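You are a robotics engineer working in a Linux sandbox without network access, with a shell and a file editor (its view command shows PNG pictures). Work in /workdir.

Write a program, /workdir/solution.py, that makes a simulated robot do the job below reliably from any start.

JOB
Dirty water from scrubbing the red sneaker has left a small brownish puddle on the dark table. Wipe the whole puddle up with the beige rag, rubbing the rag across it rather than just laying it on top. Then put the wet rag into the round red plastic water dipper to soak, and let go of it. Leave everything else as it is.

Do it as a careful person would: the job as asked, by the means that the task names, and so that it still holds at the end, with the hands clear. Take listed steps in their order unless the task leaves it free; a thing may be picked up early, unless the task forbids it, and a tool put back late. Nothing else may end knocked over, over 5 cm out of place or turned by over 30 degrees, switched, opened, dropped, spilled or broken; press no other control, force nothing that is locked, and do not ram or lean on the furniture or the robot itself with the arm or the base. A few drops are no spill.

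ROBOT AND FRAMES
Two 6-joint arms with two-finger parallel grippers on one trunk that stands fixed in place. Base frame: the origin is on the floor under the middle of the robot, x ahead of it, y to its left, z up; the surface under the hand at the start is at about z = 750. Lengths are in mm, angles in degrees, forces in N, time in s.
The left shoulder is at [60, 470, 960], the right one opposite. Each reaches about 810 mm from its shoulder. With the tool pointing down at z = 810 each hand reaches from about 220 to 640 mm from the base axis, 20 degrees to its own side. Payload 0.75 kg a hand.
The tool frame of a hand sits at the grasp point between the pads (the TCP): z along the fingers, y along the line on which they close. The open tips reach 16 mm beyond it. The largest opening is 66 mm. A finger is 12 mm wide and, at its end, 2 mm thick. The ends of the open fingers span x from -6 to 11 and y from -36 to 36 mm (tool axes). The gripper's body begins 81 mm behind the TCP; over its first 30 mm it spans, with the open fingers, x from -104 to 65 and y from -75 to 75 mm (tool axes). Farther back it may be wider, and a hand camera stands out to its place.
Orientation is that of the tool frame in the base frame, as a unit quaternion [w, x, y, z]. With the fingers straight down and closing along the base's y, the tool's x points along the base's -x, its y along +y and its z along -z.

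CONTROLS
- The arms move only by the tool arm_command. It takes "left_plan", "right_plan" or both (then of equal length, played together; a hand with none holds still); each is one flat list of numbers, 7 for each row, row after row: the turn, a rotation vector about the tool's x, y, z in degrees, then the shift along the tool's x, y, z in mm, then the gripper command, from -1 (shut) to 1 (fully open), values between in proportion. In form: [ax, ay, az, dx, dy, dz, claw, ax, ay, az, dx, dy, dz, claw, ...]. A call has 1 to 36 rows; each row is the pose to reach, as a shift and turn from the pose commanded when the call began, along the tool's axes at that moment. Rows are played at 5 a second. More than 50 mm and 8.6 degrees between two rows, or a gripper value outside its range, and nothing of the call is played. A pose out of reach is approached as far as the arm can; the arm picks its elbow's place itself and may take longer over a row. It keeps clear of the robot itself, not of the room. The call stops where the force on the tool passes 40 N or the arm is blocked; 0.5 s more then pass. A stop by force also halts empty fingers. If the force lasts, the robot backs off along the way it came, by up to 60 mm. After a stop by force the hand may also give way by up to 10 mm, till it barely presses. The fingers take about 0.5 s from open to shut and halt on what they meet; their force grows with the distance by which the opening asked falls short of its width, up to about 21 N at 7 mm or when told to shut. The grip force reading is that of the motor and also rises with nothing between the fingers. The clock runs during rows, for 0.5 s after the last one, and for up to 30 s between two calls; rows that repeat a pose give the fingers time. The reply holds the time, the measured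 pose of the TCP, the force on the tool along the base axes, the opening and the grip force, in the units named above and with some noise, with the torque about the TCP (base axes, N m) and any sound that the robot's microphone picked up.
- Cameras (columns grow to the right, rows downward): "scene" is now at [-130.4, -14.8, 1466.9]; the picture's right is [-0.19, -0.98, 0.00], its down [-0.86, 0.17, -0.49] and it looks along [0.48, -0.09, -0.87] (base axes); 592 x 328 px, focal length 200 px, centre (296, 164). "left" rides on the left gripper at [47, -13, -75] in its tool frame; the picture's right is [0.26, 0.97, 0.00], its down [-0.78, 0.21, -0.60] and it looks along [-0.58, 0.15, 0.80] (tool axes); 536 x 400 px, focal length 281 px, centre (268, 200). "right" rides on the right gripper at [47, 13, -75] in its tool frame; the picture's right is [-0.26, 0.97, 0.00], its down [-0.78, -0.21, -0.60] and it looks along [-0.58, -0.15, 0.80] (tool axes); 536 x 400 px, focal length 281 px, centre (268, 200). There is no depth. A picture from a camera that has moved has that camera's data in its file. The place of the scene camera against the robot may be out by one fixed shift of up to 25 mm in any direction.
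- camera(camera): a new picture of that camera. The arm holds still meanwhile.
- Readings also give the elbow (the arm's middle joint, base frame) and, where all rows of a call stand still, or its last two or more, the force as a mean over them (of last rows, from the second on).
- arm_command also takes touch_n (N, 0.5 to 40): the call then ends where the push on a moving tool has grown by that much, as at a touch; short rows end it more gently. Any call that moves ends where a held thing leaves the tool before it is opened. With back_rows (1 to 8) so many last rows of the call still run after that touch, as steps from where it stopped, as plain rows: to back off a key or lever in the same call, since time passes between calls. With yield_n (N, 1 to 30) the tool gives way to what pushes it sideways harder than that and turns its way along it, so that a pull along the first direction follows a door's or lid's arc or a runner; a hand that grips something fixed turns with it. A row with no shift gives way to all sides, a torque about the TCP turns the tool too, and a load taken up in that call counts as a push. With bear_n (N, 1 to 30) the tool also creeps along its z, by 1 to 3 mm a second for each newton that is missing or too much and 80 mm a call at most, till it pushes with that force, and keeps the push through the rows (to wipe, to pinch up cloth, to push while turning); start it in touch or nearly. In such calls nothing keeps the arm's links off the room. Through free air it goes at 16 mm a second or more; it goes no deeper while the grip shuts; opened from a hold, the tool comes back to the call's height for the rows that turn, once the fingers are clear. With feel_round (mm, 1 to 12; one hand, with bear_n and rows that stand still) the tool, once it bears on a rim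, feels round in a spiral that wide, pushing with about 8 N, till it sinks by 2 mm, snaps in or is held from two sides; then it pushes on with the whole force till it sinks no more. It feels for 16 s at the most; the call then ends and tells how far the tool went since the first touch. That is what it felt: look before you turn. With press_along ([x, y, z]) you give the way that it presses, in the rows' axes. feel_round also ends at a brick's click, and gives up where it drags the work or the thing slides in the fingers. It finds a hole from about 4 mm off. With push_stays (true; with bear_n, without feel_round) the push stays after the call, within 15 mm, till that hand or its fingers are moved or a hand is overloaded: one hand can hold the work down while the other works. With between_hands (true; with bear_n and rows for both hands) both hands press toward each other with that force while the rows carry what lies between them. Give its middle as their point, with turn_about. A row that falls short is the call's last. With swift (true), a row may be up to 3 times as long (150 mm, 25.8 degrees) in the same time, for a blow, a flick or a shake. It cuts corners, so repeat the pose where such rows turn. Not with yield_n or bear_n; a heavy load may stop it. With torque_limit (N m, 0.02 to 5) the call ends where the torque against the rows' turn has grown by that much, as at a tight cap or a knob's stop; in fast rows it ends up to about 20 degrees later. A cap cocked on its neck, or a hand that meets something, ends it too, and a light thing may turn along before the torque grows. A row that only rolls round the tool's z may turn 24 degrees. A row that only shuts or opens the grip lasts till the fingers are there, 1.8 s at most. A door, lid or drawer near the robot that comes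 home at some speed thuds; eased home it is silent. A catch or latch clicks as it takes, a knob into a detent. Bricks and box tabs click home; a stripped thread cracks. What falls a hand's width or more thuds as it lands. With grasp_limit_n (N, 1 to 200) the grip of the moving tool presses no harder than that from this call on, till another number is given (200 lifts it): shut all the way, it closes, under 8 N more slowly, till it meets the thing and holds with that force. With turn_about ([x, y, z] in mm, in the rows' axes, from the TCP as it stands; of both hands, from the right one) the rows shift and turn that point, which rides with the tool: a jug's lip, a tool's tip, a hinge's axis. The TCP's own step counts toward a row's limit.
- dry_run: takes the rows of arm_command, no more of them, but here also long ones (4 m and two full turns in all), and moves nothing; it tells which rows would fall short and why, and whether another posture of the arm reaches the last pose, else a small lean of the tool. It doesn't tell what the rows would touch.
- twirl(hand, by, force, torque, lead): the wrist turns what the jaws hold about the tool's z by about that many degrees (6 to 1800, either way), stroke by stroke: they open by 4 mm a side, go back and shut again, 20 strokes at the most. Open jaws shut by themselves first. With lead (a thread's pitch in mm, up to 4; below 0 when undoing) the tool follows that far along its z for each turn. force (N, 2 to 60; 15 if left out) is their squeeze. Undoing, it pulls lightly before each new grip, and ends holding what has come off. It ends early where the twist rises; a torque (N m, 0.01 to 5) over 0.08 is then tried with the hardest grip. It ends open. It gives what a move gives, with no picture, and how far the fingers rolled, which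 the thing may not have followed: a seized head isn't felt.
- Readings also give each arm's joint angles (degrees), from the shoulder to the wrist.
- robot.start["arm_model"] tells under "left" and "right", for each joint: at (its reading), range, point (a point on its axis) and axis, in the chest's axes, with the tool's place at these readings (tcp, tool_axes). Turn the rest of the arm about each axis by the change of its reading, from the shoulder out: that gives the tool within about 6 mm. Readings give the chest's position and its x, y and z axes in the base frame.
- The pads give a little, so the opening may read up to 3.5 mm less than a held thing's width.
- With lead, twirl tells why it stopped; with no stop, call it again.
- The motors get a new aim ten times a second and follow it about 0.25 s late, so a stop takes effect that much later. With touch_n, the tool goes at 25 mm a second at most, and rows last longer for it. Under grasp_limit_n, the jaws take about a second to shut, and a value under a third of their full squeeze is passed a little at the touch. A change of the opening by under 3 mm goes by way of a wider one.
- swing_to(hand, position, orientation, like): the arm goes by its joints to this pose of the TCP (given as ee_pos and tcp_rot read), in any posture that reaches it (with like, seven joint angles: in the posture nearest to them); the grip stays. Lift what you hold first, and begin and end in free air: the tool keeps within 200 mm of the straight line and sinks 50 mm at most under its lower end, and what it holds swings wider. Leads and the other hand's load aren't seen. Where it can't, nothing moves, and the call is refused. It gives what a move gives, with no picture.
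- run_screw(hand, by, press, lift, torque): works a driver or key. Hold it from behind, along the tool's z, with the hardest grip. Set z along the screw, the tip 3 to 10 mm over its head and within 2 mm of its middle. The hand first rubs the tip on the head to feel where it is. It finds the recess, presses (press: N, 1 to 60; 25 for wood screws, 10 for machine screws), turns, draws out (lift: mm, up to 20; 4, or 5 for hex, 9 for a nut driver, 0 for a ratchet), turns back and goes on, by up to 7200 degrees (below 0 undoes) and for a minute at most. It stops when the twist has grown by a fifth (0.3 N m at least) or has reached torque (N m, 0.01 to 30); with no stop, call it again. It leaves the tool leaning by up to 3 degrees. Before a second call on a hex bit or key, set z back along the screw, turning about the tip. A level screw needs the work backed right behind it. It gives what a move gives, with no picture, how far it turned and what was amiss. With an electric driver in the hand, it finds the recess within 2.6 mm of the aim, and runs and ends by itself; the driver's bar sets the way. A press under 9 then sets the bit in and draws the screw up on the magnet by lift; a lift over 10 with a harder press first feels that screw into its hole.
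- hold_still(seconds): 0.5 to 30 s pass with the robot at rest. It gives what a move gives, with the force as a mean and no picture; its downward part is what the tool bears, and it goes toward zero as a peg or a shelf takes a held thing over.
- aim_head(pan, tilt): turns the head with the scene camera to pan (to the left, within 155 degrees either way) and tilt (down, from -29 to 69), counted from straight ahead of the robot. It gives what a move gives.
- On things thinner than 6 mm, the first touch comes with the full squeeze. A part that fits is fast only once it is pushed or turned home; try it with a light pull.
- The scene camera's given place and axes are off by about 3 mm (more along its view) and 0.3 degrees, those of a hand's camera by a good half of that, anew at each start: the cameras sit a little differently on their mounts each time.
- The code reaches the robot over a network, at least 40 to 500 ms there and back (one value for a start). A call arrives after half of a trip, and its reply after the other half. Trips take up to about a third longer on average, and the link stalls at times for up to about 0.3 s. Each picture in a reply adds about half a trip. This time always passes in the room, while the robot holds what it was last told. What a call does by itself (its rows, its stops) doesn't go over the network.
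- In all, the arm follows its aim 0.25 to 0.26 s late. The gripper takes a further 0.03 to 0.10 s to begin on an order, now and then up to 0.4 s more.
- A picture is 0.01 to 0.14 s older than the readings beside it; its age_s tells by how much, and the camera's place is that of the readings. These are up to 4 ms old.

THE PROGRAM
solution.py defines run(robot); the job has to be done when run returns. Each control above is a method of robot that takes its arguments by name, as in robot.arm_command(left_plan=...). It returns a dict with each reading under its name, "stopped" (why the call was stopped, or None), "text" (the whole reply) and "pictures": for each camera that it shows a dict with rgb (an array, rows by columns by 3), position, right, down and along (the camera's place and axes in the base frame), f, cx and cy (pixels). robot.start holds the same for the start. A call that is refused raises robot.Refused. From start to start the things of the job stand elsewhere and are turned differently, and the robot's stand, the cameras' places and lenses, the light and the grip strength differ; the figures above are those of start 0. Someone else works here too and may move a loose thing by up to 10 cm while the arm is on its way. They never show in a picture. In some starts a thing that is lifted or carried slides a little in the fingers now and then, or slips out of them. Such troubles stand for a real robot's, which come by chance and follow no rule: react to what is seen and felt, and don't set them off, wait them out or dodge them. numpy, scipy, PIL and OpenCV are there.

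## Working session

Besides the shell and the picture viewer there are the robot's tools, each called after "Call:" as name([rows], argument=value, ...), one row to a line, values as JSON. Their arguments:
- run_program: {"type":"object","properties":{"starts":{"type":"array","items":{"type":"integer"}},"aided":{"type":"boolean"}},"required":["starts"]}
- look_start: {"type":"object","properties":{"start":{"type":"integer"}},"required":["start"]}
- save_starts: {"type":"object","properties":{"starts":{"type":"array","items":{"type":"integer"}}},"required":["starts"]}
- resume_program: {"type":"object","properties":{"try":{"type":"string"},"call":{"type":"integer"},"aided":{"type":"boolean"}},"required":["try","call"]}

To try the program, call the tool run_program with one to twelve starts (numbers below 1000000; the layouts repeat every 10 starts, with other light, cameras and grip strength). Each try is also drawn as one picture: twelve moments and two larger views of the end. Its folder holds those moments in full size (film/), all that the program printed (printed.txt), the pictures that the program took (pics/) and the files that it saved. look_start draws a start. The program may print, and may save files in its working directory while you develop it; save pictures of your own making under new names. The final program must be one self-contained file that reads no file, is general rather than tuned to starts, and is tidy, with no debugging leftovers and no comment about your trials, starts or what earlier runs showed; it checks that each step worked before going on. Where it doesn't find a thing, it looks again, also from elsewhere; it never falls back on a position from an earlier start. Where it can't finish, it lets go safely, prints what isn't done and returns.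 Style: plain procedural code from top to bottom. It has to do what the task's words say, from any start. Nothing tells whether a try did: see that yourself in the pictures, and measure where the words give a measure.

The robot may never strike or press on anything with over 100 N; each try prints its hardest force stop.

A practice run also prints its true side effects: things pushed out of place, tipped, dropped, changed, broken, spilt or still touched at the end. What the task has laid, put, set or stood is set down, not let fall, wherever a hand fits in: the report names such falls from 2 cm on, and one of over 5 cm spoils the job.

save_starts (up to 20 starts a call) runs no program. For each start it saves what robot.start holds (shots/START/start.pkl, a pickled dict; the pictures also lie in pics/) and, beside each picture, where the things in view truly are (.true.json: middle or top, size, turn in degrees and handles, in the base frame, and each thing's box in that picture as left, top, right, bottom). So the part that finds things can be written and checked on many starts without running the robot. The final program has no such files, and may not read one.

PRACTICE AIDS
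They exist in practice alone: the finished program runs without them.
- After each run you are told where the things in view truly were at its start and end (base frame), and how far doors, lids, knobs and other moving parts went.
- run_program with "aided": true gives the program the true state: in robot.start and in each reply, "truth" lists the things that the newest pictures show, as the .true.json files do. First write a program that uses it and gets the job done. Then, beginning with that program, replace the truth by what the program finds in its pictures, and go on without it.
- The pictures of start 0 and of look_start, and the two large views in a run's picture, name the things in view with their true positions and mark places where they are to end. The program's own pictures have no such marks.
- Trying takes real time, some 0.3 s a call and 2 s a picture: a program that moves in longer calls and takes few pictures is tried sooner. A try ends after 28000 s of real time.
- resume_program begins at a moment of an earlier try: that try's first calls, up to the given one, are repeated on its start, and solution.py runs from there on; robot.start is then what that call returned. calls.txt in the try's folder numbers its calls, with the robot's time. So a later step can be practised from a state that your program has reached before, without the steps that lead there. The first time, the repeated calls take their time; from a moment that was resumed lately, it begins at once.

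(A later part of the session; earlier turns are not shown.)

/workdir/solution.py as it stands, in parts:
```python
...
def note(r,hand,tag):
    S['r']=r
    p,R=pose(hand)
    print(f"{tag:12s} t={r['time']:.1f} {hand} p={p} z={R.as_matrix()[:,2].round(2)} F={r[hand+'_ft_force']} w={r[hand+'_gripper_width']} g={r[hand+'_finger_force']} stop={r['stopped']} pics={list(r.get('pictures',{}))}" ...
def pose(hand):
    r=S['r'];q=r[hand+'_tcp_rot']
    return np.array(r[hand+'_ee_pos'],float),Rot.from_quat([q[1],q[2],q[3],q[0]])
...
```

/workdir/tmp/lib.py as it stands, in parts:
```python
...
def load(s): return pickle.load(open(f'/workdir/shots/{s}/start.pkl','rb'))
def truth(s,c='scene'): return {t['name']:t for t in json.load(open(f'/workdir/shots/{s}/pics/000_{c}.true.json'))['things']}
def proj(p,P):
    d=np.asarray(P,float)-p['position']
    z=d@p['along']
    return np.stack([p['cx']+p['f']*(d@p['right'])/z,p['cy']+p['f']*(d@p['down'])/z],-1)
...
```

View /workdir/tmp/a.png

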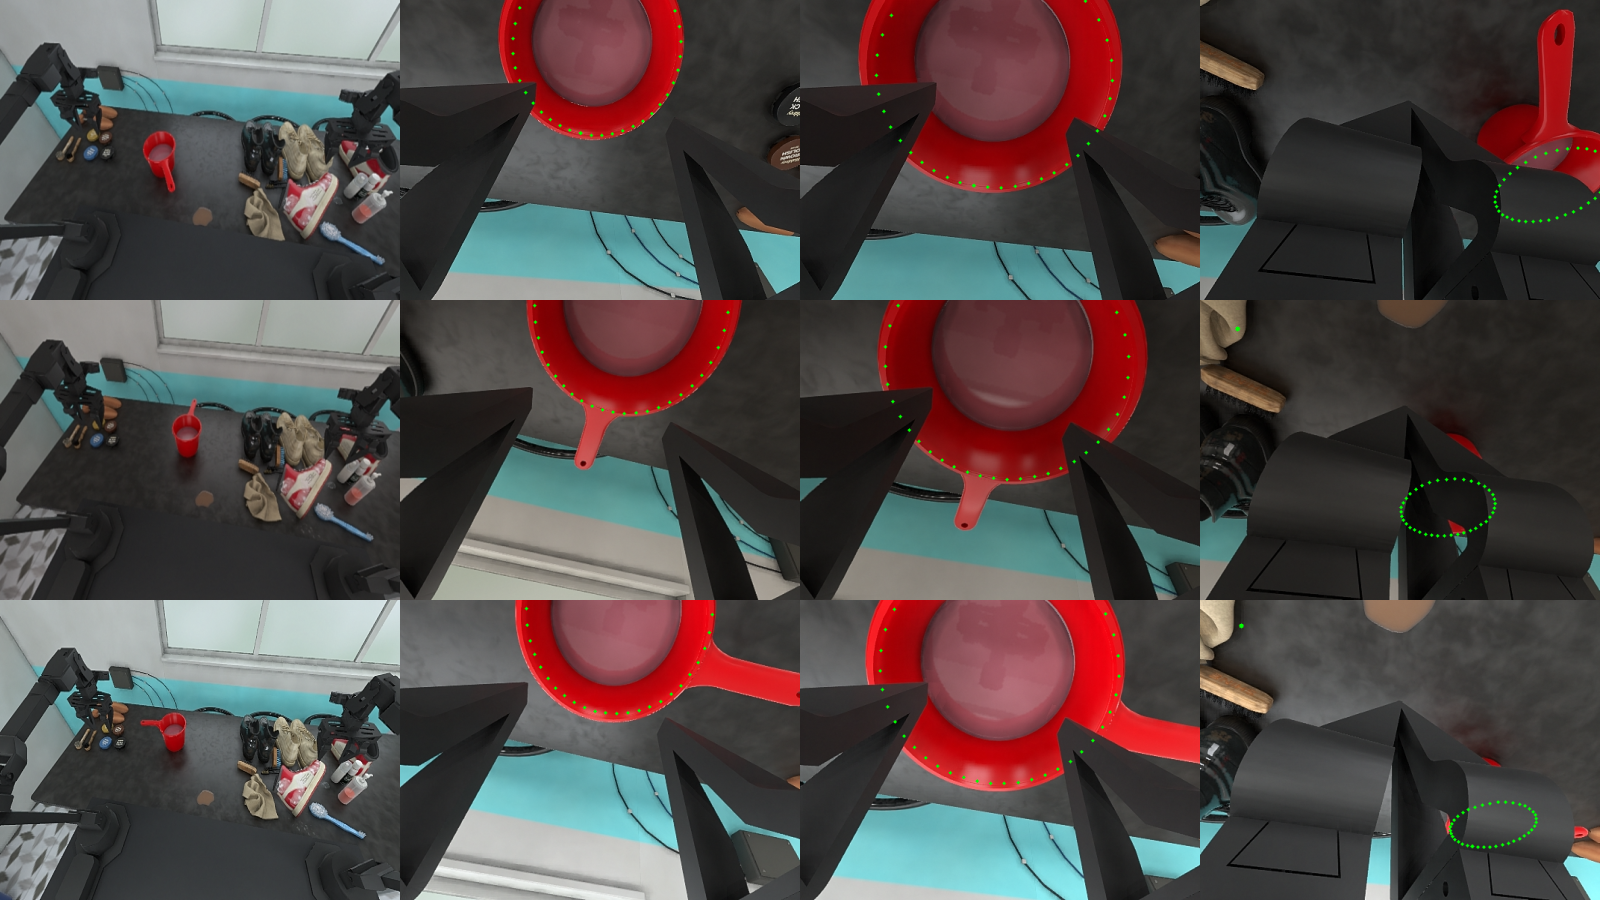

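```bash
cd /workdir; cat > main.py <<'E'
"""Wipe the puddle up with the rag, then put the rag into the red dipper to soak.

The left hand wipes and carries. If the rag lies beyond its reach, the right hand first
slides it closer. Lengths are in mm and angles in degrees, in the robot's base frame.
"""
import cv2
import numpy as np
from scipy import ndimage
from scipy.spatial.transform import Rotation

# The robot.
SHOULDER = {"left": np.array([60.0, 470.0, 960.0]), "right": np.array([60.0, -470.0, 960.0])}
PARKED = {"left": [280.0, 480.0, 1100.0], "right": [280.0, -400.0, 1100.0]}
DOWN = Rotation.from_matrix([[-1, 0, 0], [0, 1, 0], [0, 0, -1]])
HAND_LENGTH = 200.0     # from the wrist to the TCP
WRIST_REACH = 568.0     # from the shoulder to the wrist, with the elbow still bent
PINCH_REACH = 655.0     # level distance from the shoulder at which cloth can be pinched
STAND_EDGE_X = 150.0    # the hand's body stays ahead of the robot's stand
BODY = np.array([[x, side * y, z] for z in (-81, -111) for side in (-1, 1)
                 for x, y in ((65, 0), (65, 35), (40, 75), (0, 75), (-40, 75), (-72, 55),
                              (-104, 35), (-104, 0))] + [[0, 45, -20], [0, -45, -20]], float)
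HEAD = {"pan": 8.0, "tilt": 48.0}
OPEN, AJAR, SHUT = 1.0, 0.0, -1.0
EMPTY_WIDTH = 1.0       # shut fingers read less than this with nothing between them
PRESS_N = 4.0

# The table and the dipper.
TABLE_Z = 750.0
RIM_Z, RIM_RADIUS, FOOT_RADIUS, HANDLE_END = 874.0, 82.5, 66.0, 220.0
HOVER_Z = 940.0         # an empty hand clears the things on the table
CARRY_Z = 1080.0        # the hanging rag clears the dipper
RELEASE_Z = 826.0       # the held rag rests on the dipper's bottom

# The table seen from above, as a grid of cells.
CELL = 2.5
GRID = np.stack(np.meshgrid(np.arange(150, 850, CELL), np.arange(-560, 700, CELL),
                            indexing="ij"), -1)
ANGLES = np.radians(np.arange(0, 360, 5))
ROUND = np.stack([np.cos(ANGLES), np.sin(ANGLES)], -1)


# ---------------------------------------------------------------- pictures

def at(xy, z):
    """Points of the plane, lifted to the height z."""
    xy = np.asarray(xy, float)
    return np.concatenate([xy, np.broadcast_to(z, xy.shape[:-1])[..., None]], -1)


def length(vectors):
    return np.linalg.norm(vectors, axis=-1)


def look(robot, job, camera="scene"):
    """A new picture, freed of its colour cast by means of the grey things in it."""
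    picture = dict(robot.camera(camera=camera)["pictures"][camera])
    rgb = picture["rgb"].astype(np.float32)
    level = rgb.mean(-1)
    grey = (level > 25) & (level < 130) & (np.ptp(rgb, axis=-1) < 0.25 * level)
    if grey.sum() > 500:
        cast = rgb[grey].mean(0)
        rgb *= cast.mean() / cast
    picture["rgb"] = rgb
    if camera == "scene":
        picture["position"] = np.asarray(picture["position"]) + at(job["camera_shift"], 0.0)
    return picture


def sample(picture, image, points):
    """The image's values where the points appear in the picture; 0 out of view."""
    rays = points - np.asarray(picture["position"])
    depth = np.maximum(rays @ picture["along"], 1e-3)
    column = picture["cx"] - 0.5 + picture["f"] * (rays @ picture["right"]) / depth
    row = picture["cy"] - 0.5 + picture["f"] * (rays @ picture["down"]) / depth
    return ndimage.map_coordinates(image.astype(np.float32), [row, column], order=1)


def top_view(picture, z):
    points = at(GRID, z)
    return np.stack([sample(picture, picture["rgb"][..., k], points) for k in range(3)], -1)


def hsv(rgb):
    return cv2.split(cv2.cvtColor(cv2.GaussianBlur(rgb, (0, 0), 1.0), cv2.COLOR_RGB2HSV))


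def cloth_colour(rgb, least_hue=12):
    """Beige, down to the reddish brown of cloth that has taken up dirty water."""
    hue, saturation, value = hsv(rgb)
    return ((hue > least_hue) & (hue < 58) & (saturation > 0.15) & (saturation < 0.55)
            & (saturation * value > 14))


def depth_inside(mask):
    """For each cell, its distance to the nearest cell outside the mask."""
    return ndimage.distance_transform_edt(mask) * CELL


def blobs(mask):
    labels, count = ndimage.label(mask)
    return (labels == k for k in range(1, count + 1))


def area(mask):
    return mask.sum() * CELL ** 2


def find_puddle(picture):
    """The cells of an evenly brown patch with bare table all round it, or None."""
    hue, saturation, value = hsv(top_view(picture, TABLE_Z))
    coloured = (saturation > 0.18) & (saturation * value > 15)
    brown = coloured & (hue > 10) & (hue < 36) & (saturation < 0.55)
    best, least = None, 4.0
    for patch in blobs(ndimage.binary_opening(brown, iterations=2)):
        if not 800 < area(patch) < 12000:
            continue
        away = depth_inside(~patch)
        core = depth_inside(patch) > 5
        misfit = (abs(np.median(hue[core]) - 24) / 5
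                  + value[core].std() / value[core].mean() / 0.06
                  + coloured[(away > 10) & (away < 35)].mean() / 0.15)
        if misfit < least:
            best, least = ndimage.binary_fill_holes(patch), misfit
    return best


def find_rag(picture, near, within):
    """The middle and the cells of the rag-sized beige patch closest to `near`, or None."""
    cloth = cloth_colour(top_view(picture, TABLE_Z + 15))
    cloth = ndimage.binary_fill_holes(ndimage.binary_closing(cloth, iterations=1))
    depth = depth_inside(cloth)
    best = None
    for core in blobs(depth > 27):
        patch = depth_inside(~core) <= 27
        if not 6500 < area(patch) < 42000:
            continue
        middle = np.average(GRID[core], axis=0, weights=depth[core])
        if length(middle - near) < within:
            best, within = (middle, cloth & (depth_inside(~patch) < 25)), length(middle - near)
    return best


def redness(picture):
    red, green, blue = cv2.split(picture["rgb"])
    return np.clip(((red - np.maximum(green, blue)) / (red + 25) - 0.25) / 0.35, 0, 1)


def outline_fit(picture, red, centres, slack):
    """How well a dipper at each centre fits: red inside its outline and none outside."""
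    centres = centres[:, None, :]
    to_camera = np.asarray(picture["position"]) - at(centres + RIM_RADIUS * ROUND, RIM_Z)
    normals = at(ROUND, (FOOT_RADIUS - RIM_RADIUS) / (RIM_Z - TABLE_Z))
    wall_seen = (to_camera * normals).sum(-1) > 0
    radius = np.where(wall_seen, FOOT_RADIUS, RIM_RADIUS)[..., None]
    z = np.where(wall_seen, TABLE_Z + 2, RIM_Z - 2)
    inside = sample(picture, red, at(centres + (radius - slack) * ROUND, z))
    outside = sample(picture, red, at(centres + (radius + slack) * ROUND, z))
    return (inside * (1 - outside)).mean(-1)


def find_dipper(picture, near, within):
    """The middle of the dipper's bowl, or None."""
    red = redness(picture)
    centre = np.asarray(near, float)
    for span, step, slacks in ((within, 10, (12,)), (12, 1, (3, 6, 9))):
        steps = np.arange(-span, span + 1, step)
        centres = centre + np.stack(np.meshgrid(steps, steps), -1).reshape(-1, 2)
        fit = np.mean([outline_fit(picture, red, centres, slack) for slack in slacks], axis=0)
        centre = centres[fit.argmax()]
    return centre if fit.max() > 0.28 else None


def find_handle(picture, centre):
    """The direction in which the dipper's handle points."""
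    rays = centre + np.arange(100, HANDLE_END - 25, 8)[:, None, None] * ROUND
    aside = 34 * ROUND[:, ::-1] * [-1, 1]
    red = redness(picture)
    on, left, right = (sample(picture, red, at(rays + shift, RIM_Z - 6))
                       for shift in (0, aside, -aside))
    fit = ndimage.uniform_filter1d((on - 0.3 * (left + right)).mean(0), 3, mode="wrap")
    return ROUND[fit.argmax()]


def find_overhang(picture, job):
    """Where cloth lies on the dipper's rim or handle, and the way that edge runs, or None."""
    cloth = cloth_colour(picture["rgb"])
    centre, handle = job["dipper"], job["handle"]
    on_rim = sample(picture, cloth, at(centre + (RIM_RADIUS - 3) * ROUND, RIM_Z - 2)) > 0.5
    if on_rim.sum() >= 3:
        out = ROUND[ndimage.gaussian_filter1d(on_rim * 1.0, 5, mode="wrap").argmax()]
        return centre + (RIM_RADIUS - 7) * out, out[::-1] * [-1, 1]
    points = centre + np.arange(RIM_RADIUS, HANDLE_END - 30, 7)[:, None] * handle
    on_handle = sample(picture, cloth, at(points, RIM_Z - 4)) > 0.5
    if on_handle.sum() >= 5:
        return points[on_handle].mean(0), handle
    return None


def pale_marks(picture):
    """Cells that stand out from the table round them, as a film of dirty water does."""
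    view = cv2.GaussianBlur(top_view(picture, TABLE_Z), (0, 0), 0.8)
    ground = cv2.medianBlur(np.clip(view, 0, 255).astype(np.uint8), 31).astype(np.float32)
    return view[..., 0] - ground[..., 0] > 4 + 0.1 * ground[..., 0]


def find_remnants(picture, job):
    """The cells at and round the puddle's place that still look wet."""
    wet = pale_marks(picture) | cloth_colour(top_view(picture, TABLE_Z))
    return wet & (depth_inside(~job["puddle"]) < 35) & ~job["table_marks"]


def dipper_gap(job, xy):
    """The level distance from points to the dipper, handle included."""
    offset = xy - job["dipper"]
    along = np.clip(offset @ job["handle"], 0, HANDLE_END - 15)
    return np.minimum(length(offset) - RIM_RADIUS,
                      length(offset - along[..., None] * job["handle"]) - 20)


def free_room(picture, job, rag_cells):
    """For each cell, the distance to the nearest thing but the rag and the puddle."""
    _, saturation, value = hsv(top_view(picture, TABLE_Z + 15))
    things = (saturation * value > 30) | (value > 160)
    things &= depth_inside(~(rag_cells | job["puddle"])) > 20
    things = ndimage.binary_opening(things, iterations=3)
    return np.minimum(depth_inside(~things), dipper_gap(job, GRID))


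def least_along(field, start, ends):
    """The least value of a field of cells on the straight way to each end."""
    way = start + np.linspace(0.25, 1, 10).reshape(-1, *[1] * np.ndim(ends)) * (ends - start)
    cells = np.moveaxis((way - GRID[0, 0]) / CELL, -1, 0)
    return ndimage.map_coordinates(field, cells, order=0, mode="nearest").min(0)


# ---------------------------------------------------------------- motion

def pose(job, hand):
    w, x, y, z = job["reading"][hand + "_tcp_rot"]
    return np.array(job["reading"][hand + "_ee_pos"], float), Rotation.from_quat([x, y, z, w])


def holds(job, hand):
    return job["grip"][hand] == SHUT and job["reading"][hand + "_gripper_width"] > EMPTY_WIDTH


def best_turn(job, hand, points, yaw=0.0, yaw_weight=0.08):
    """The most upright orientation that reaches the points, clear of dipper and stand.

    It leans only about the closing line, so that both fingertips stay at one height."""
    points = np.atleast_2d(points)
    choices = np.array([(y, lean) for y in range(-100, 101, 10) for lean in range(-24, 45, 2)])
    axes = (Rotation.from_euler("ZY", choices * [1, -1], degrees=True) * DOWN).as_matrix()
    wrists = points - HAND_LENGTH * axes[:, None, :, 2]
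    stretch = length(wrists - SHOULDER[hand]).max(1) - WRIST_REACH
    body = points[:, None] + (BODY @ axes.transpose(0, 2, 1))[:, None]
    cramp = np.minimum(30 - dipper_gap(job, body[..., :2]), RIM_Z + 20 - body[..., 2])
    cramp[:, dipper_gap(job, points[:, :2]) < 10, -2:] = 0
    cramp = np.maximum(cramp, STAND_EDGE_X - body[..., 0]).max((1, 2))
    cost = (abs(choices[:, 1]) + yaw_weight * abs(choices[:, 0] - yaw)
            + 2 * np.maximum(stretch, 0) + 2 * np.maximum(cramp, 0))
    return Rotation.from_matrix(axes[cost.argmin()])


def line(start, end, step):
    """Poses from one pose to another, at most `step` mm and 7 degrees apart."""
    shift, turn = end[0] - start[0], (start[1].inv() * end[1]).as_rotvec()
    count = int(np.ceil(max(length(shift) / step, np.degrees(length(turn)) / 7, 1)))
    return [(start[0] + shift * part, start[1] * Rotation.from_rotvec(turn * part))
            for part in np.arange(1, count + 1) / count]


def play(robot, job, hand, poses, press=False):
    """Runs through poses that lead on from the hand's present one; False if cut short."""
    origin, axes = pose(job, hand)
    held = holds(job, hand)
    for first in range(0, len(poses), 36):
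        part = poses[first:first + 36]
        rows = [[*(axes.inv() * turn).as_rotvec(degrees=True),
                 *axes.inv().apply(place - origin), job["grip"][hand]] for place, turn in part]
        options = {hand + "_plan": np.ravel(rows).tolist()}
        if press:
            options.update(bear_n=PRESS_N, press_along=axes.inv().apply([0, 0, -1]).tolist())
        job["reading"] = robot.arm_command(**options)
        if job["reading"]["stopped"] or (held and not holds(job, hand)):
            return False
        origin, axes = part[-1]
    return True


def move(robot, job, hand, place, turn=None, step=35, tolerance=6):
    """Goes straight to a place and makes up for the soft joints; returns the miss."""
    place = np.asarray(place, float)
    turn = pose(job, hand)[1] if turn is None else turn
    held = holds(job, hand)
    for _ in range(3):
        play(robot, job, hand, line(pose(job, hand), (place, turn), step))
        miss = length(pose(job, hand)[0] - place)
        if miss < tolerance or (held and not holds(job, hand)):
            break
    return miss


def rise(robot, job, hand, z):
    """Goes straight up to a height, leaning more if the arm needs that."""
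    place, turn = pose(job, hand)
    if place[2] < z - 20:
        place[2] = z
        if length(place - turn.apply([0, 0, HAND_LENGTH]) - SHOULDER[hand]) > WRIST_REACH:
            turn = best_turn(job, hand, place, yaw_of(turn), 0.5)
        move(robot, job, hand, place, turn, step=25, tolerance=20)


def travel(robot, job, hand, place, turn, tolerance=6):
    """Goes to a place over the top of the things on the table; returns the miss."""
    height = max(CARRY_Z if holds(job, hand) else HOVER_Z + 40, place[2])
    if length(pose(job, hand)[0][:2] - place[:2]) > 60:
        rise(robot, job, hand, height)
        above = at(place[:2], height)
        if height > place[2] + 45:
            move(robot, job, hand, above, best_turn(job, hand, above, yaw_of(turn), 0.5),
                 tolerance=30)
    return move(robot, job, hand, place, turn, 25 if holds(job, hand) else 35, tolerance)


def yaw_of(turn):
    x, y, _ = turn.apply([0, 1, 0])
    return np.degrees(np.arctan2(-x, y))


def park(robot, job, hand):
    if length(pose(job, hand)[0] - PARKED[hand]) > 40:
        rise(robot, job, hand, HOVER_Z + 50)
        job["grip"][hand] = OPEN
        move(robot, job, hand, PARKED[hand], DOWN, step=40, tolerance=30)


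def set_grip(robot, job, hand, grip, press=False):
    job["grip"][hand] = grip
    play(robot, job, hand, [pose(job, hand)] * 4, press)


def bear_down(robot, job, hand):
    """Sinks until the fingers bear on the table; False if something else holds them up."""
    for _ in range(5):
        before = pose(job, hand)
        play(robot, job, hand, [before] * 5, press=True)
        z = pose(job, hand)[0][2]
        if z < TABLE_Z + 22 or (z < TABLE_Z + 38 and before[0][2] - z < 2):
            return True
    return z < TABLE_Z + 45


# ---------------------------------------------------------------- looking for things

def views(robot, job):
    """Pictures of the table: the usual one, then others from elsewhere for as long as asked."""
    yield look(robot, job)
    for pan, tilt in ((-20, 58), (35, 58)):
        robot.aim_head(pan=pan, tilt=tilt)
        picture = look(robot, job)
        job["reading"] = robot.aim_head(**HEAD)
        yield picture
    for hand, xy in (("right", [220, -220]), ("left", [220, 80]), ("left", [240, 330]),
                     ("left", [450, 330])):
        travel(robot, job, hand, at(xy, 1060.0), DOWN, tolerance=30)
        picture = look(robot, job, hand)
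        park(robot, job, hand)
        yield picture


def follow_dipper(picture, job):
    """Updates the dipper's place if it has been moved; returns how far, or None if unseen."""
    centre = find_dipper(picture, job["dipper"], 140)
    if centre is None:
        return None
    moved = length(centre - job["dipper"])
    if moved > 6:
        job["dipper"], job["handle"] = centre, find_handle(picture, centre)
    return moved


def look_into_dipper(robot, job):
    """The left hand's picture from just above the dipper."""
    inward = SHOULDER["left"][:2] - job["dipper"]
    place = at(job["dipper"] + 45 * inward / length(inward), HOVER_Z + 10)
    yaw = np.degrees(np.arctan2(-inward[1], -inward[0]))
    job["grip"]["left"] = OPEN
    travel(robot, job, "left", place, best_turn(job, "left", place, yaw), tolerance=12)
    return look(robot, job, "left")


def survey(robot, job):
    """Finds the dipper and the puddle, and ties the scene camera to the left hand."""
    job["reading"] = robot.aim_head(**HEAD)
    park(robot, job, "left")
    park(robot, job, "right")
    for picture in views(robot, job):
        centre = find_dipper(picture, [520, 250], 350)
        if centre is not None:
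            job["dipper"], job["handle"] = centre, find_handle(picture, centre)
            break
    else:
        raise RuntimeError("the dipper was not found")

    for _ in range(3):
        close = find_dipper(look_into_dipper(robot, job), job["dipper"], 40)
        park(robot, job, "left")
        moved = follow_dipper(look(robot, job), job)
        if close is not None and moved is not None and moved <= 6:
            job["camera_shift"], job["dipper"] = close - job["dipper"], close
            break

    for picture in views(robot, job):
        job["puddle"] = find_puddle(picture)
        if job["puddle"] is not None:
            marks = pale_marks(picture) & (depth_inside(~job["puddle"]) > 12)
            job["table_marks"] = ndimage.binary_dilation(marks, iterations=2)
            job["wet"] = job["puddle"]
            job["rag"] = GRID[job["puddle"]].mean(0)
            return
    raise RuntimeError("the puddle was not found")


def rag_in_dipper(picture, job):
    bowl = length(GRID - job["dipper"]) < FOOT_RADIUS
    red, green, blue = cv2.split(cv2.GaussianBlur(top_view(picture, RIM_Z - 55), (0, 0), 1.0))
    return area(bowl & (green - blue > 3 + 0.03 * red) & (red > 1.08 * green)) > 300


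def locate_rag(robot, job):
    """Where the loose rag is: ("table", free room), ("edge", overhang) or ("dipper", None)."""
    if dipper_gap(job, job["rag"]) < 130 and job["carried"]:
        follow_dipper(look(robot, job), job)
        close = look_into_dipper(robot, job)
        park(robot, job, "left")
        wide = look(robot, job)
        if (follow_dipper(wide, job) or 0) > 15:
            close = look_into_dipper(robot, job)
        overhang = find_overhang(close, job) or find_overhang(wide, job)
        if overhang:
            return "edge", overhang
        if rag_in_dipper(close, job) or (job["released"] and not find_rag(wide, job["rag"], 300)):
            return "dipper", None
    park(robot, job, "left")
    park(robot, job, "right")
    for picture in views(robot, job):
        found = find_rag(picture, job["rag"], 450)
        if found:
            follow_dipper(look(robot, job), job)
            job["rag"] = found[0]
            return "table", free_room(picture, job, found[1])
    raise RuntimeError("the rag was not found")


# ---------------------------------------------------------------- steps of the job

def pinch_rag(robot, job, hand):
    """Pinches up the middle of the rag where it lies on the table; False if that fails."""
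    job["grip"][hand] = OPEN
    for _ in range(3):
        if length(job["rag"] - SHOULDER[hand][:2]) > PINCH_REACH + 25:
            return False
        turn = best_turn(job, hand, at([job["rag"]] * 2, np.array([20, 90]) + TABLE_Z))
        above = at(job["rag"], HOVER_Z)
        travel(robot, job, hand, above, best_turn(job, hand, above, yaw_of(turn), 0.5), 20)
        found = find_rag(look(robot, job), job["rag"], 160)
        if not found or length(found[0] - job["rag"]) < 20:
            break
        job["rag"] = found[0]
    move(robot, job, hand, at(job["rag"], TABLE_Z + 85), turn, step=25)
    move(robot, job, hand, at(job["rag"], TABLE_Z + 35), turn, step=12, tolerance=20)
    if not bear_down(robot, job, hand):
        return False
    picture = look(robot, job, hand)
    place, turn = pose(job, hand)
    between = place + turn.apply([[x, y, 8] for x in (-15, 0, 15, 30) for y in (-20, 0, 20)])
    if sample(picture, cloth_colour(picture["rgb"], 5), between).mean() < 0.5:
        return False
    set_grip(robot, job, hand, SHUT, press=True)
    return holds(job, hand)


def lay_down(robot, job, hand):
    """Lowers what the hand holds onto what is below it, lets go and draws back."""
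    if holds(job, hand):
        xy = pose(job, hand)[0][:2]
        place = at(xy, RIM_Z + 35 if dipper_gap(job, xy) < 70 else TABLE_Z + 35)
        turn = best_turn(job, hand, place, yaw_of(pose(job, hand)[1]), 0.5)
        move(robot, job, hand, place, turn, step=15, tolerance=10)
    if job["grip"][hand] != OPEN:
        set_grip(robot, job, hand, OPEN)
    rise(robot, job, hand, HOVER_Z + 50)


def slide_rag_over(robot, job, room):
    """The right hand slides the rag to a dry, free place that the left hand reaches."""
    if not pinch_rag(robot, job, "right"):
        return
    start, turn = pose(job, "right")
    spots = GRID[::4, ::4].reshape(-1, 2)
    shortfalls = [length(spots - SHOULDER["left"][:2]) - (PINCH_REACH - 35),
                  length(spots - SHOULDER["right"][:2]) - (PINCH_REACH - 35),
                  100 - least_along(room, start[:2], spots),
                  115 - least_along(depth_inside(~job["puddle"]), start[:2], spots),
                  (STAND_EDGE_X + 150 - spots[:, 0]) / 2]
    cost = length(spots - start[:2]) + 5 * np.maximum(shortfalls, 0).sum(0)
    place = at(spots[cost.argmin()], TABLE_Z + 50)
    move(robot, job, "right", at(start[:2], place[2] + 10), step=15, tolerance=30)
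    move(robot, job, "right", place, best_turn(job, "right", place, yaw_of(turn)), 15, 12)
    job["rag"] = pose(job, "right")[0][:2]


def strokes(cells):
    """The corners of a path that rubs to and fro over the cells, sideways and then ahead."""
    low, high = GRID[cells].min(0), GRID[cells].max(0)
    middle = (low + high) / 2
    corners = [[middle[0], y] for y in (high[1] + 30, low[1] - 30)]
    for across, along in ((0, 1), (1, 0)):
        count = int(np.ceil((high[across] - low[across] + 20) / 15)) + 1
        lanes = np.linspace(low[across] - 10, high[across] + 10, count)
        ends = [low[along] - 25, high[along] + 25]
        for lane in sorted(lanes, key=lambda v: v * np.sign(middle - corners[-1])[across]):
            for end in sorted(ends, key=lambda v: abs(v - corners[-1][along])):
                corners.append([lane, end] if along else [end, lane])
    return np.maximum(corners, [STAND_EDGE_X + 45, -np.inf])


def set_down_beside_puddle(robot, job, room):
    """Carries the rag to free table next to the puddle and presses it down there."""
    middle = GRID[job["puddle"]].mean(0)
    spots = middle + 140 * ROUND
    merit = np.min([least_along(room, middle, spots), spots[:, 0] - STAND_EDGE_X,
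                    PINCH_REACH + 60 - length(spots - SHOULDER["left"][:2])], axis=0)
    place = at(spots[merit.argmax()], TABLE_Z + 45)
    turn = best_turn(job, "left", place - [0, 0, 25], yaw_of(pose(job, "left")[1]))
    travel(robot, job, "left", place, turn, tolerance=15)
    return holds(job, "left") and bear_down(robot, job, "left")


def wipe(robot, job, room):
    """Rubs the puddle until the table looks dry; ends with the rag lifted, unless it is lost."""
    middle = GRID[job["puddle"]].mean(0)
    while job["wet"].any():
        if job["wipes"] == 5:
            raise RuntimeError("wet marks stay on the table")
        place = pose(job, "left")[0]
        if place[2] > TABLE_Z + 50 or least_along(room, place[:2], middle) < 70:
            if not set_down_beside_puddle(robot, job, room):
                return False
        poses = [pose(job, "left")]
        corners = at(strokes(job["wet"]), poses[0][0][2])
        turn = best_turn(job, "left", corners, yaw_of(poses[0][1]))
        for corner in [at(middle, corners[0, 2]), *corners]:
            poses += line(poses[-1], (corner, turn), 22)
        finished = play(robot, job, "left", poses[1:], press=True)
        if not holds(job, "left"):
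            return False
        job["wipes"] += 1

        job["carried"] = True
        move(robot, job, "left", at(middle + [30, 0], TABLE_Z + 110), step=20, tolerance=40)
        aside = at(middle + [80, 0], CARRY_Z)
        if holds(job, "left"):
            move(robot, job, "left", aside, best_turn(job, "left", aside, yaw_of(turn)), 25, 15)
        if not holds(job, "left"):
            return False
        remnants = find_remnants(look(robot, job), job)
        if finished:
            job["wet"] = remnants if area(remnants) > 20 else np.zeros_like(remnants)
    return True


def pinch_overhang(robot, job, point, way):
    """Pinches cloth that lies on an edge of the dipper, closing along that edge."""
    yaw = (np.degrees(np.arctan2(-way[0], way[1])) + 90) % 180 - 90
    turn = best_turn(job, "left", at(point, RIM_Z + 15), yaw, 1.0)
    job["grip"]["left"] = OPEN
    travel(robot, job, "left", at(point, HOVER_Z), turn)
    move(robot, job, "left", at(point, RIM_Z + 14), turn, step=8, tolerance=4)
    set_grip(robot, job, "left", SHUT)
    return holds(job, "left")


def put_in_dipper(robot, job):
    """Lowers the hanging rag into the dipper until it rests there, and lets go."""
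    job["released"] = False
    rise(robot, job, "left", CARRY_Z)
    for _ in range(4):
        if not holds(job, "left"):
            return
        follow_dipper(look(robot, job), job)
        centre = job["dipper"]
        outward = centre - SHOULDER["left"][:2]
        yaw = np.degrees(np.arctan2(outward[1], outward[0]))
        for z in (CARRY_Z, RIM_Z + 130, RIM_Z + 50):
            place = at(centre, z)
            miss = move(robot, job, "left", place, best_turn(job, "left", place, yaw), step=20)
            if not holds(job, "left"):
                return
            if miss > 25:
                raise RuntimeError("the hand does not get over the dipper")
            if (follow_dipper(look(robot, job), job) or 0) > 15:
                rise(robot, job, "left", CARRY_Z)
                break
        else:
            turn = best_turn(job, "left", at(centre, RELEASE_Z + 20), yaw, 0.5)
            lowest = turn.apply(BODY[:-2])[:, 2].min()
            place = at(centre, max(RELEASE_Z, RIM_Z + 15 - lowest))
            move(robot, job, "left", place, turn, step=12, tolerance=8)
            set_grip(robot, job, "left", AJAR)
            job["released"] = True
            rise(robot, job, "left", HOVER_Z + 30)
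            return
    raise RuntimeError("the dipper does not stay in one place")


def do_job(robot, job):
    survey(robot, job)
    for _ in range(12):
        where, found = locate_rag(robot, job)
        if where == "dipper":
            if job["wet"].any():
                raise RuntimeError("the rag got into the dipper too early")
            return
        if where == "table" and length(job["rag"] - SHOULDER["left"][:2]) > PINCH_REACH:
            slide_rag_over(robot, job, found)
            lay_down(robot, job, "right")
            continue
        if where == "table":
            job["room"] = found
            gripped = pinch_rag(robot, job, "left")
        else:
            gripped = pinch_overhang(robot, job, *found)
        if gripped:
            if wipe(robot, job, job["room"]):
                put_in_dipper(robot, job)
            job["rag"] = pose(job, "left")[0][:2]
        lay_down(robot, job, "left")
    raise RuntimeError("too many attempts failed")


def run(robot):
    job = {"reading": robot.start, "grip": {"left": OPEN, "right": OPEN},
           "camera_shift": np.zeros(2), "dipper": np.array([5000.0, 0.0]), "handle": ROUND[0],
           "wet": None, "wipes": 0, "carried": False, "released": False}
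    try:
        do_job(robot, job)
        print("Done: the puddle is wiped up and the rag is in the dipper.")
    except (RuntimeError, robot.Refused) as reason:
        if job["wet"] is None or job["wet"].any():
            print("Not done: the puddle is not wholly wiped up.")
        print(f"Not done: the rag is not soaking in the dipper as asked ({reason}).")
    for hand in ("left", "right"):
        try:
            lay_down(robot, job, hand)
            park(robot, job, hand)
        except robot.Refused as reason:
            print(f"The {hand} hand could not draw back: {reason}")
E
cat > tmp/dbg.py <<'E'


# ---- practice logging
import sys as _sys
_run, _play, _look = run, play, look
def play(robot, job, hand, poses, press=False):
    ok=_play(robot, job, hand, poses, press); r=job['reading']; p,R=pose(job,hand)
    f=_sys._getframe(1);n=[]
    while f.f_code.co_name not in('do_job','run'): n.append(f.f_code.co_name);f=f.f_back
    print(f"{r['time']:6.1f} {hand[0]} {'/'.join(n[::-1]):32s} n={len(poses)} aim={poses[-1][0].round().astype(int)} p={p.round().astype(int)} yaw={yaw_of(R):.0f} lean={np.degrees(np.arccos(-R.as_matrix()[2,2])):.0f} F={np.round(r[hand+'_ft_force']).astype(int)} w={r[hand+'_gripper_width']}", r['stopped'] or '', [l for l in r['text'].split('\n') if 'sound' in l or 'hear' in l] or '',file=_log)
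    return ok
def look(robot, job, camera='scene'):
    return _look(robot,job,camera)
def _wrap(name,fmt):
    f=globals()[name]
    def g(*a,**k):
        v=f(*a,**k);print('      >',name,None if v is None else fmt(v),file=_log);return v
    globals()[name]=g
_wrap('find_dipper',lambda v:v.round());_wrap('find_handle',lambda v:round(np.degrees(np.arctan2(v[1],v[0]))))
_wrap('find_puddle',lambda v:(GRID[v].mean(0).round(),area(v)));_wrap('find_rag',lambda v:(v[0].round(),area(v[1])))
_wrap('find_remnants',lambda v:(area(v),GRID[v].mean(0).round() if v.any() else ''));_wrap('find_overhang',lambda v:v);_wrap('rag_in_dipper',lambda v:v)
_wrap('locate_rag',lambda v:v[0])
class _R:
    def __init__(s,r): s.r=r
    def __getattr__(s,k): return getattr(s.r,k)
    def camera(s,**k):
        v=s.r.camera(**k);t=v.get('truth') or []
        for x in (t['things'] if isinstance(t,dict) else t):
            if 'rag' in x['name']: print('      T',k['camera'],x['centre'],'top',x['top_z'],'hull',np.array(x['corners']).astype(int).tolist(),'low',min(c[2] for c in x['own_corners']),file=_log)
        return v
def run(robot):
    global _log
    _log=open('log.txt','w',buffering=1)
    global do_job
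    d=do_job;J={}
    def dj(robot,job): J['j']=job;d(robot,job)
    do_job=dj
    robot=_R(robot)
    _run(robot)
    job=J['j'];print('shift',job['camera_shift'],'wipes',job['wipes'])
    if job.get('puddle') is not None:
        m=GRID[job['puddle']].mean(0)
        R=Rotation.from_euler('ZY',[-60,15],degrees=True)*DOWN
        travel(robot,job,'left',at(m+[0,0],925.),R,30);look(robot,job,'left');park(robot,job,'left')
E
cat main.py tmp/dbg.py > solution.py
cat > tmp/t1.py <<'E'
import sys,time;sys.path.insert(0,'/workdir')
from lib import *
import main as M,glob
class R:
    def __init__(s,p):s.p=p
    def camera(s,camera):return {'pictures':{camera:s.p}}
def L(p): return M.look(R(p),{'camera_shift':np.zeros(2)})
if __name__=='__main__':
  for s in range(20):
    p=L(load(s)['pictures']['scene']);t=truth(s);t0=time.time()
    d=t['red water dipper'];a=np.radians(d['yaw']);c=np.array(d['centre'][:2])-71.5*np.array([np.cos(a),np.sin(a)]);rc=np.array(t['beige rag']['centre'][:2])
    D=M.find_dipper(p,[520,250],350);h=M.find_handle(p,D);P=M.find_puddle(p);pc=M.GRID[P].mean(0);r=M.find_rag(p,pc,450)
    job=dict(dipper=D,handle=h,puddle=P);room=M.free_room(p,job,r[1])
    st=M.at(M.strokes(P),772.);T=M.best_turn(job,'left',st,-70)
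    pm=M.pale_marks(p)&(M.depth_inside(~P)>12)&(M.depth_inside(~P)<70)
    print(s,(D-c).round(),round(np.degrees(np.arctan2(h[1],h[0]))-d['yaw']),'pud',(pc-rc).round(),M.area(P),'rag',(r[0]-rc).round(),M.area(r[1]),'room',M.least_along(room,r[0],pc).round(),'wipe',round(M.yaw_of(T)),T.apply([0,0,1]).round(2),'marks',M.area(pm),round(time.time()-t0,1))
  print(M.strokes(P).round().tolist())
E
cd tmp; python3 t1.py
```

```text
0 [-13. -13.] 4 pud [-50. 265.] 4737.5 rag [-16. -15.] 27268.75 room 133.0 wipe -70 [ 0.  0. -1.] marks 18.75 0.4
1 [ 4. -2.] -2 pud [-39. 276.] 4962.5 rag [ -8. -10.] 25956.25 room 122.0 wipe 0 [ 0.37  0.   -0.93] marks 6.25 0.3
2 [ 0. -6.] -162 pud [-40. 270.] 4637.5 rag [ -8. -11.] 26137.5 room 74.0 wipe -90 [ 0.  0. -1.] marks 0.0 0.3
3 [2. 2.] 0 pud [-44. 278.] 4650.0 rag [-13.  -4.] 25756.25 room 132.0 wipe -100 [ 0.05  0.27 -0.96] marks 18.75 0.3
4 [-38.  -5.] 3 pud [-66. 273.] 4675.0 rag [-33.  -6.] 27656.25 room 133.0 wipe -10 [ 0.  0. -1.] marks 25.0 0.3
5 [-7. -3.] -3 pud [-45. 276.] 4875.0 rag [-6. -3.] 24762.5 room 130.0 wipe -90 [-0.    0.07 -1.  ] marks 6.25 0.3
6 [-16.   2.] -3 pud [-54. 281.] 4800.0 rag [-23.  -0.] 25481.25 room 130.0 wipe -90 [ 0.  0. -1.] marks 0.0 0.4
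7 [-20. -11.] -183 pud [-63. 269.] 4531.25 rag [-31. -12.] 25393.75 room 132.0 wipe -90 [-0.    0.24 -0.97] marks 31.25 0.3
8 [-16. -16.] 4 pud [-51. 262.] 4612.5 rag [-17. -18.] 26087.5 room 130.0 wipe -80 [ 0.01 -0.03 -1.  ] marks 43.75 0.3
9 [-16.  -5.] 0 pud [-54. 271.] 4550.0 rag [-23. -11.] 25831.25 room 132.0 wipe -80 [ 0.  0. -1.] marks 0.0 0.3
10 [-15. -16.] 359 pud [-53. 262.] 4618.75 rag [-20. -21.] 26806.25 room 135.0 wipe -80 [ 0.  0. -1.] marks 37.5 0.3
11 [-5. -9.] -2 pud [-45. 272.] 4750.0 rag [-14.  -9.] 25606.25 room 117.0 wipe 0 [ 0.34  0.   -0.94] marks 0.0 0.3
12 [-10.  -5.] -2 pud [-49. 272.] 4450.0 rag [-17.  -9.] 25800.0 room 132.0 wipe -70 [ 0.  0. -1.] marks 0.0 0.3
13 [-2. -7.] 0 pud [-47. 269.] 4812.5 rag [-13. -13.] 26650.0 room 133.0 wipe -100 [ 0.05  0.27 -0.96] marks 12.5 0.3
14 [-14.  -4.] 3 pud [-51. 269.] 4581.25 rag [-17. -13.] 26337.5 room 135.0 wipe -70 [ 0.  0. -1.] marks 0.0 0.3
15 [-23.  -6.] 2 pud [-62. 271.] 4906.25 rag [-23.  -9.] 25093.75 room 120.0 wipe -90 [ 0.    0.17 -0.98] marks 6.25 0.3
16 [-4. -7.] -3 pud [-42. 273.] 4618.75 rag [-12.  -7.] 25706.25 room 132.0 wipe -70 [ 0.  0. -1.] marks 0.0 0.3
17 [-12.  -5.] -183 pud [-58. 270.] 4762.5 rag [-25. -14.] 26656.25 room 133.0 wipe -80 [-0.04  0.24 -0.97] marks 6.25 0.3
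18 [-17. -12.] -1 pud [-55. 264.] 4625.0 rag [-23. -18.] 26075.0 room 130.0 wipe -90 [ 0.  0. -1.] marks 25.0 0.3
19 [-7.  2.] 0 pud [-46. 277.] 4681.25 rag [-14.  -6.] 26568.75 room 135.0 wipe -70 [ 0.  0. -1.] marks 12.5 0.4
[[296.0, 180.0], [296.0, 30.0], [255.0, 35.0], [255.0, 175.0], [269.0, 175.0], [269.0, 35.0], [282.0, 35.0], [282.0, 175.0], [296.0, 175.0], [296.0, 35.0], [310.0, 35.0], [310.0, 175.0], [324.0, 175.0], [324.0, 35.0], [338.0, 35.0], [338.0, 175.0], [352.0, 160.0], [240.0, 160.0], [240.0, 146.0], [352.0, 146.0], [352.0, 132.0], [240.0, 132.0], [240.0, 119.0], [352.0, 119.0], [352.0, 105.0], [240.0, 105.0], [240.0, 91.0], [352.0, 91.0], [352.0, 78.0], [240.0, 78.0], [240.0, 64.0], [352.0, 64.0], [352.0, 50.0], [240.0, 50.0]]
```

```bash
cd /workdir; sed -i 's/np.arange(100, HANDLE_END - 25, 8)/np.arange(100, HANDLE_END - 8, 6)/; s/on - 0.3 \* (left + right)/on - 0.48 * (left + right)/' main.py; cat main.py tmp/dbg.py > solution.py; cd tmp; python3 t1.py | cut -c1-22 | tr '\n' ';'
```

```text
0 [-13. -13.] 359 pud ;1 [ 4. -2.] -2 pud [-3;2 [ 0. -6.] -162 pud [;3 [2. 2.] 0 pud [-44. ;4 [-38.  -5.] 3 pud [-;5 [-7. -3.] 2 pud [-45;6 [-16.   2.] -3 pud [;7 [-20. -11.] 2 pud [-;8 [-16. -16.] 4 pud [-;9 [-16.  -5.] 0 pud [-;10 [-15. -16.] 359 pud;11 [-5. -9.] -2 pud [-;12 [-10.  -5.] -2 pud ;13 [-2. -7.] 0 pud [-4;14 [-14.  -4.] 3 pud [;15 [-23.  -6.] 2 pud [;16 [-4. -7.] -3 pud [-;17 [-12.  -5.] -188 pu;18 [-17. -12.] -1 pud ;19 [-7.  2.] 0 pud [-4;[[296.0, 180.0], [296.;
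```

Call:
run_program(starts=[5,1,2], aided=true)

```text
start 5: the program ran to its end; ended at 123 s after 74 calls; force stops 0; side effects: none; picture: runs/005_start5/film.png
truly, at the start (base frame, mm): beige rag middle [292.0, -222.0, 767.0], its own corners [[314.0, -201.0, 752.0], [388.0, -211.0, 760.0], [212.0, -325.0, 759.0], [245.0, -159.0, 753.0]], 41% lying open; red water dipper middle [391.0, 271.0, 812.0], turned -147.0 degrees; black-bristled shoe brush middle [431.0, -180.0, 768.0], turned -108.0 degrees; brass wire brush middle [422.0, -351.0, 760.0], turned -83.0 degrees; left black boot middle [626.0, -197.0, 835.0], turned 1.0 degrees
truly, at the end (base frame, mm): beige rag middle [455.0, 313.0, 796.0], its own corners [[481.0, 290.0, 757.0], [510.0, 281.0, 866.0], [451.0, 271.0, 756.0], [404.0, 332.0, 757.0]], 17% lying open; red water dipper middle [391.0, 271.0, 812.0], turned -147.0 degrees; right red sneaker middle [385.0, -446.0, 801.0], turned -41.0 degrees; soap pump middle [349.0, -698.0, 912.0], slid to -0.0 (shut 0.0, open 10.0); pump top middle [348.0, -694.0, 823.0], turned -90.0 degrees; blue scrubbing brush middle [239.0, -603.0, 765.0], turned -111.0 degrees; brass wire brush middle [422.0, -351.0, 760.0], turned -83.0 degrees; black detail brush middle [445.0, -374.0, 760.0], turned -85.0 degrees; blue-bristled block brush middle [508.0, -367.0, 767.0], turned 170.0 degrees; black polish lid middle [460.0, 660.0, 764.0], turned -80.0 degrees; white cleaner spray button middle [442.0, -689.0, 856.0], slid to -0.0 (shut 0.0, open 4.0); clear spray cap middle [442.0, -689.0, 848.0], turned -90.0 degrees; soap pump bottle middle [348.0, -694.0, 813.0], turned -90.0 degrees; inner lace end middle [547.0,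 -508.0, 783.0]; black-bristled shoe brush middle [431.0, -180.0, 768.0], turned -108.0 degrees; white spray cap middle [439.0, -732.0, 867.0], turned -102.0 degrees
truly, parts that move: white cleaner spray button slides from 0 (shut) to 4 (open) mm: -0 at the start, -0 to -0 on the way, -0 at the end; soap pump slides from 0 (shut) to 10 (open) mm: -0 at the start, -0 to -0 on the way, -0 at the end
Done: the puddle is wiped up and the rag is in the dipper.
shift [12. -2.] wipes 1

start 1: the program ran to its end; ended at 244 s after 178 calls; force stops 0; side effects: none; picture: runs/005_start1/film.png
truly, at the start (base frame, mm): beige rag middle [342.0, -122.0, 767.0], its own corners [[364.0, -101.0, 752.0], [438.0, -111.0, 760.0], [262.0, -225.0, 759.0], [295.0, -59.0, 753.0]], 41% lying open; red water dipper middle [467.0, 283.0, 812.0], turned -98.0 degrees; black-bristled shoe brush middle [481.0, -81.0, 768.0], turned -108.0 degrees; brass wire brush middle [472.0, -251.0, 760.0], turned -83.0 degrees; black detail brush middle [495.0, -274.0, 760.0], turned -85.0 degrees; right red sneaker middle [435.0, -347.0, 801.0], turned -41.0 degrees
truly, at the end (base frame, mm): beige rag middle [316.0, -150.0, 764.0], its own corners [[347.0, -122.0, 752.0], [462.0, -153.0, 756.0], [260.0, -276.0, 758.0], [241.0, -92.0, 754.0]], 56% lying open; red water dipper middle [467.0, 283.0, 812.0], turned -98.0 degrees; soap pump middle [399.0, -598.0, 912.0], slid to -0.0 (shut 0.0, open 10.0); pump top middle [398.0, -594.0, 823.0], turned -90.0 degrees; right red sneaker middle [435.0, -347.0, 801.0], turned -41.0 degrees; blue scrubbing brush middle [289.0, -503.0, 765.0], turned -111.0 degrees; soap pump bottle middle [398.0, -594.0, 813.0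], turned -90.0 degrees; white cleaner spray button middle [492.0, -589.0, 856.0], slid to -0.0 (shut 0.0, open 4.0); clear spray cap middle [492.0, -589.0, 848.0], turned -90.0 degrees; white spray cap middle [489.0, -632.0, 867.0], turned -102.0 degrees; white cleaner spray middle [492.0, -589.0, 798.0], turned -90.0 degrees; brass wire brush middle [472.0, -251.0, 760.0], turned -83.0 degrees; waterproofing spray can middle [489.0, -632.0, 805.0], turned -102.0 degrees; black detail brush middle [495.0, -274.0, 760.0], turned -85.0 degrees; inner lace end middle [597.0, -408.0, 783.0]
truly, parts that move: soap pump slides from 0 (shut) to 10 (open) mm: -0 at the start, -0 to -0 on the way, -0 at the end; white cleaner spray button slides from 0 (shut) to 4 (open) mm: -0 at the start, -0 to -0 on the way, -0 at the end
solution.py:669: RuntimeWarning: invalid value encountered in arccos
  print(f"{r['time']:6.1f} {hand[0]} {'/'.join(n[::-1]):32s} n={len(poses)} aim={poses[-1][0].round().astype(int)} p={p.round().astype(int)} yaw={yaw_of(R):.0f} lean={np.degrees(np.arccos(-R.as_matrix()[2,2])):.0f} F={np.round(r[hand+'_ft_force']).astype(int)} w={r[hand+'_gripper_width']}", r['stopped'] or '', [l for l in r['text'].split('\n') if 'sound' in l or 'hear' in l] or '',file=_log)
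Not done: the puddle is not wholly wiped up.
Not done: the rag is not soaking in the dipper as asked (too many attempts failed).
shift [-10.  -5.] wipes 0

start 2: the program ran to its end; ended at 122 s after 75 calls; force stops 0; side effects: none; picture: runs/005_start2/film.png
truly, at the start (base frame, mm): beige rag middle [342.0, -222.0, 767.0], its own corners [[364.0, -201.0, 752.0], [438.0, -211.0, 760.0], [262.0, -325.0, 759.0], [295.0, -159.0, 753.0]], 41% lying open; red water dipper middle [621.0, 183.0, 812.0], turned -3.0 degrees; black-bristled shoe brush middle [481.0, -181.0, 768.0], turned -108.0 degrees; brass wire brush middle [472.0, -351.0, 760.0], turned -83.0 degrees
truly, at the end (base frame, mm): beige rag middle [545.0, 188.0, 789.0], its own corners [[503.0, 175.0, 757.0], [604.0, 163.0, 757.0], [524.0, 161.0, 765.0], [506.0, 193.0, 760.0]], 19% lying open; red water dipper middle [621.0, 183.0, 812.0], turned -3.0 degrees; right red sneaker middle [435.0, -447.0, 801.0], turned -41.0 degrees; soap pump middle [399.0, -698.0, 912.0], slid to -0.0 (shut 0.0, open 10.0); blue scrubbing brush middle [289.0, -603.0, 765.0], turned -111.0 degrees; pump top middle [398.0, -694.0, 823.0], turned -90.0 degrees; brass wire brush middle [472.0, -351.0, 760.0], turned -83.0 degrees; black detail brush middle [495.0, -374.0, 760.0], turned -85.0 degrees; soap pump bottle middle [398.0, -694.0, 813.0], turned -90.0 degrees; black polish lid middle [510.0, 660.0, 764.0], turned -80.0 degrees; clear spray cap middle [492.0, -689.0, 848.0], turned -90.0 degrees; blue-bristled block brush middle [558.0, -367.0, 767.0], turned 170.0 degrees
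truly, parts that move: soap pump slides from 0 (shut) to 10 (open) mm: -0 at the start, -0 to -0 on the way, -0 at the end
Done: the puddle is wiped up and the rag is in the dipper.
shift [0. 8.] wipes 1
```

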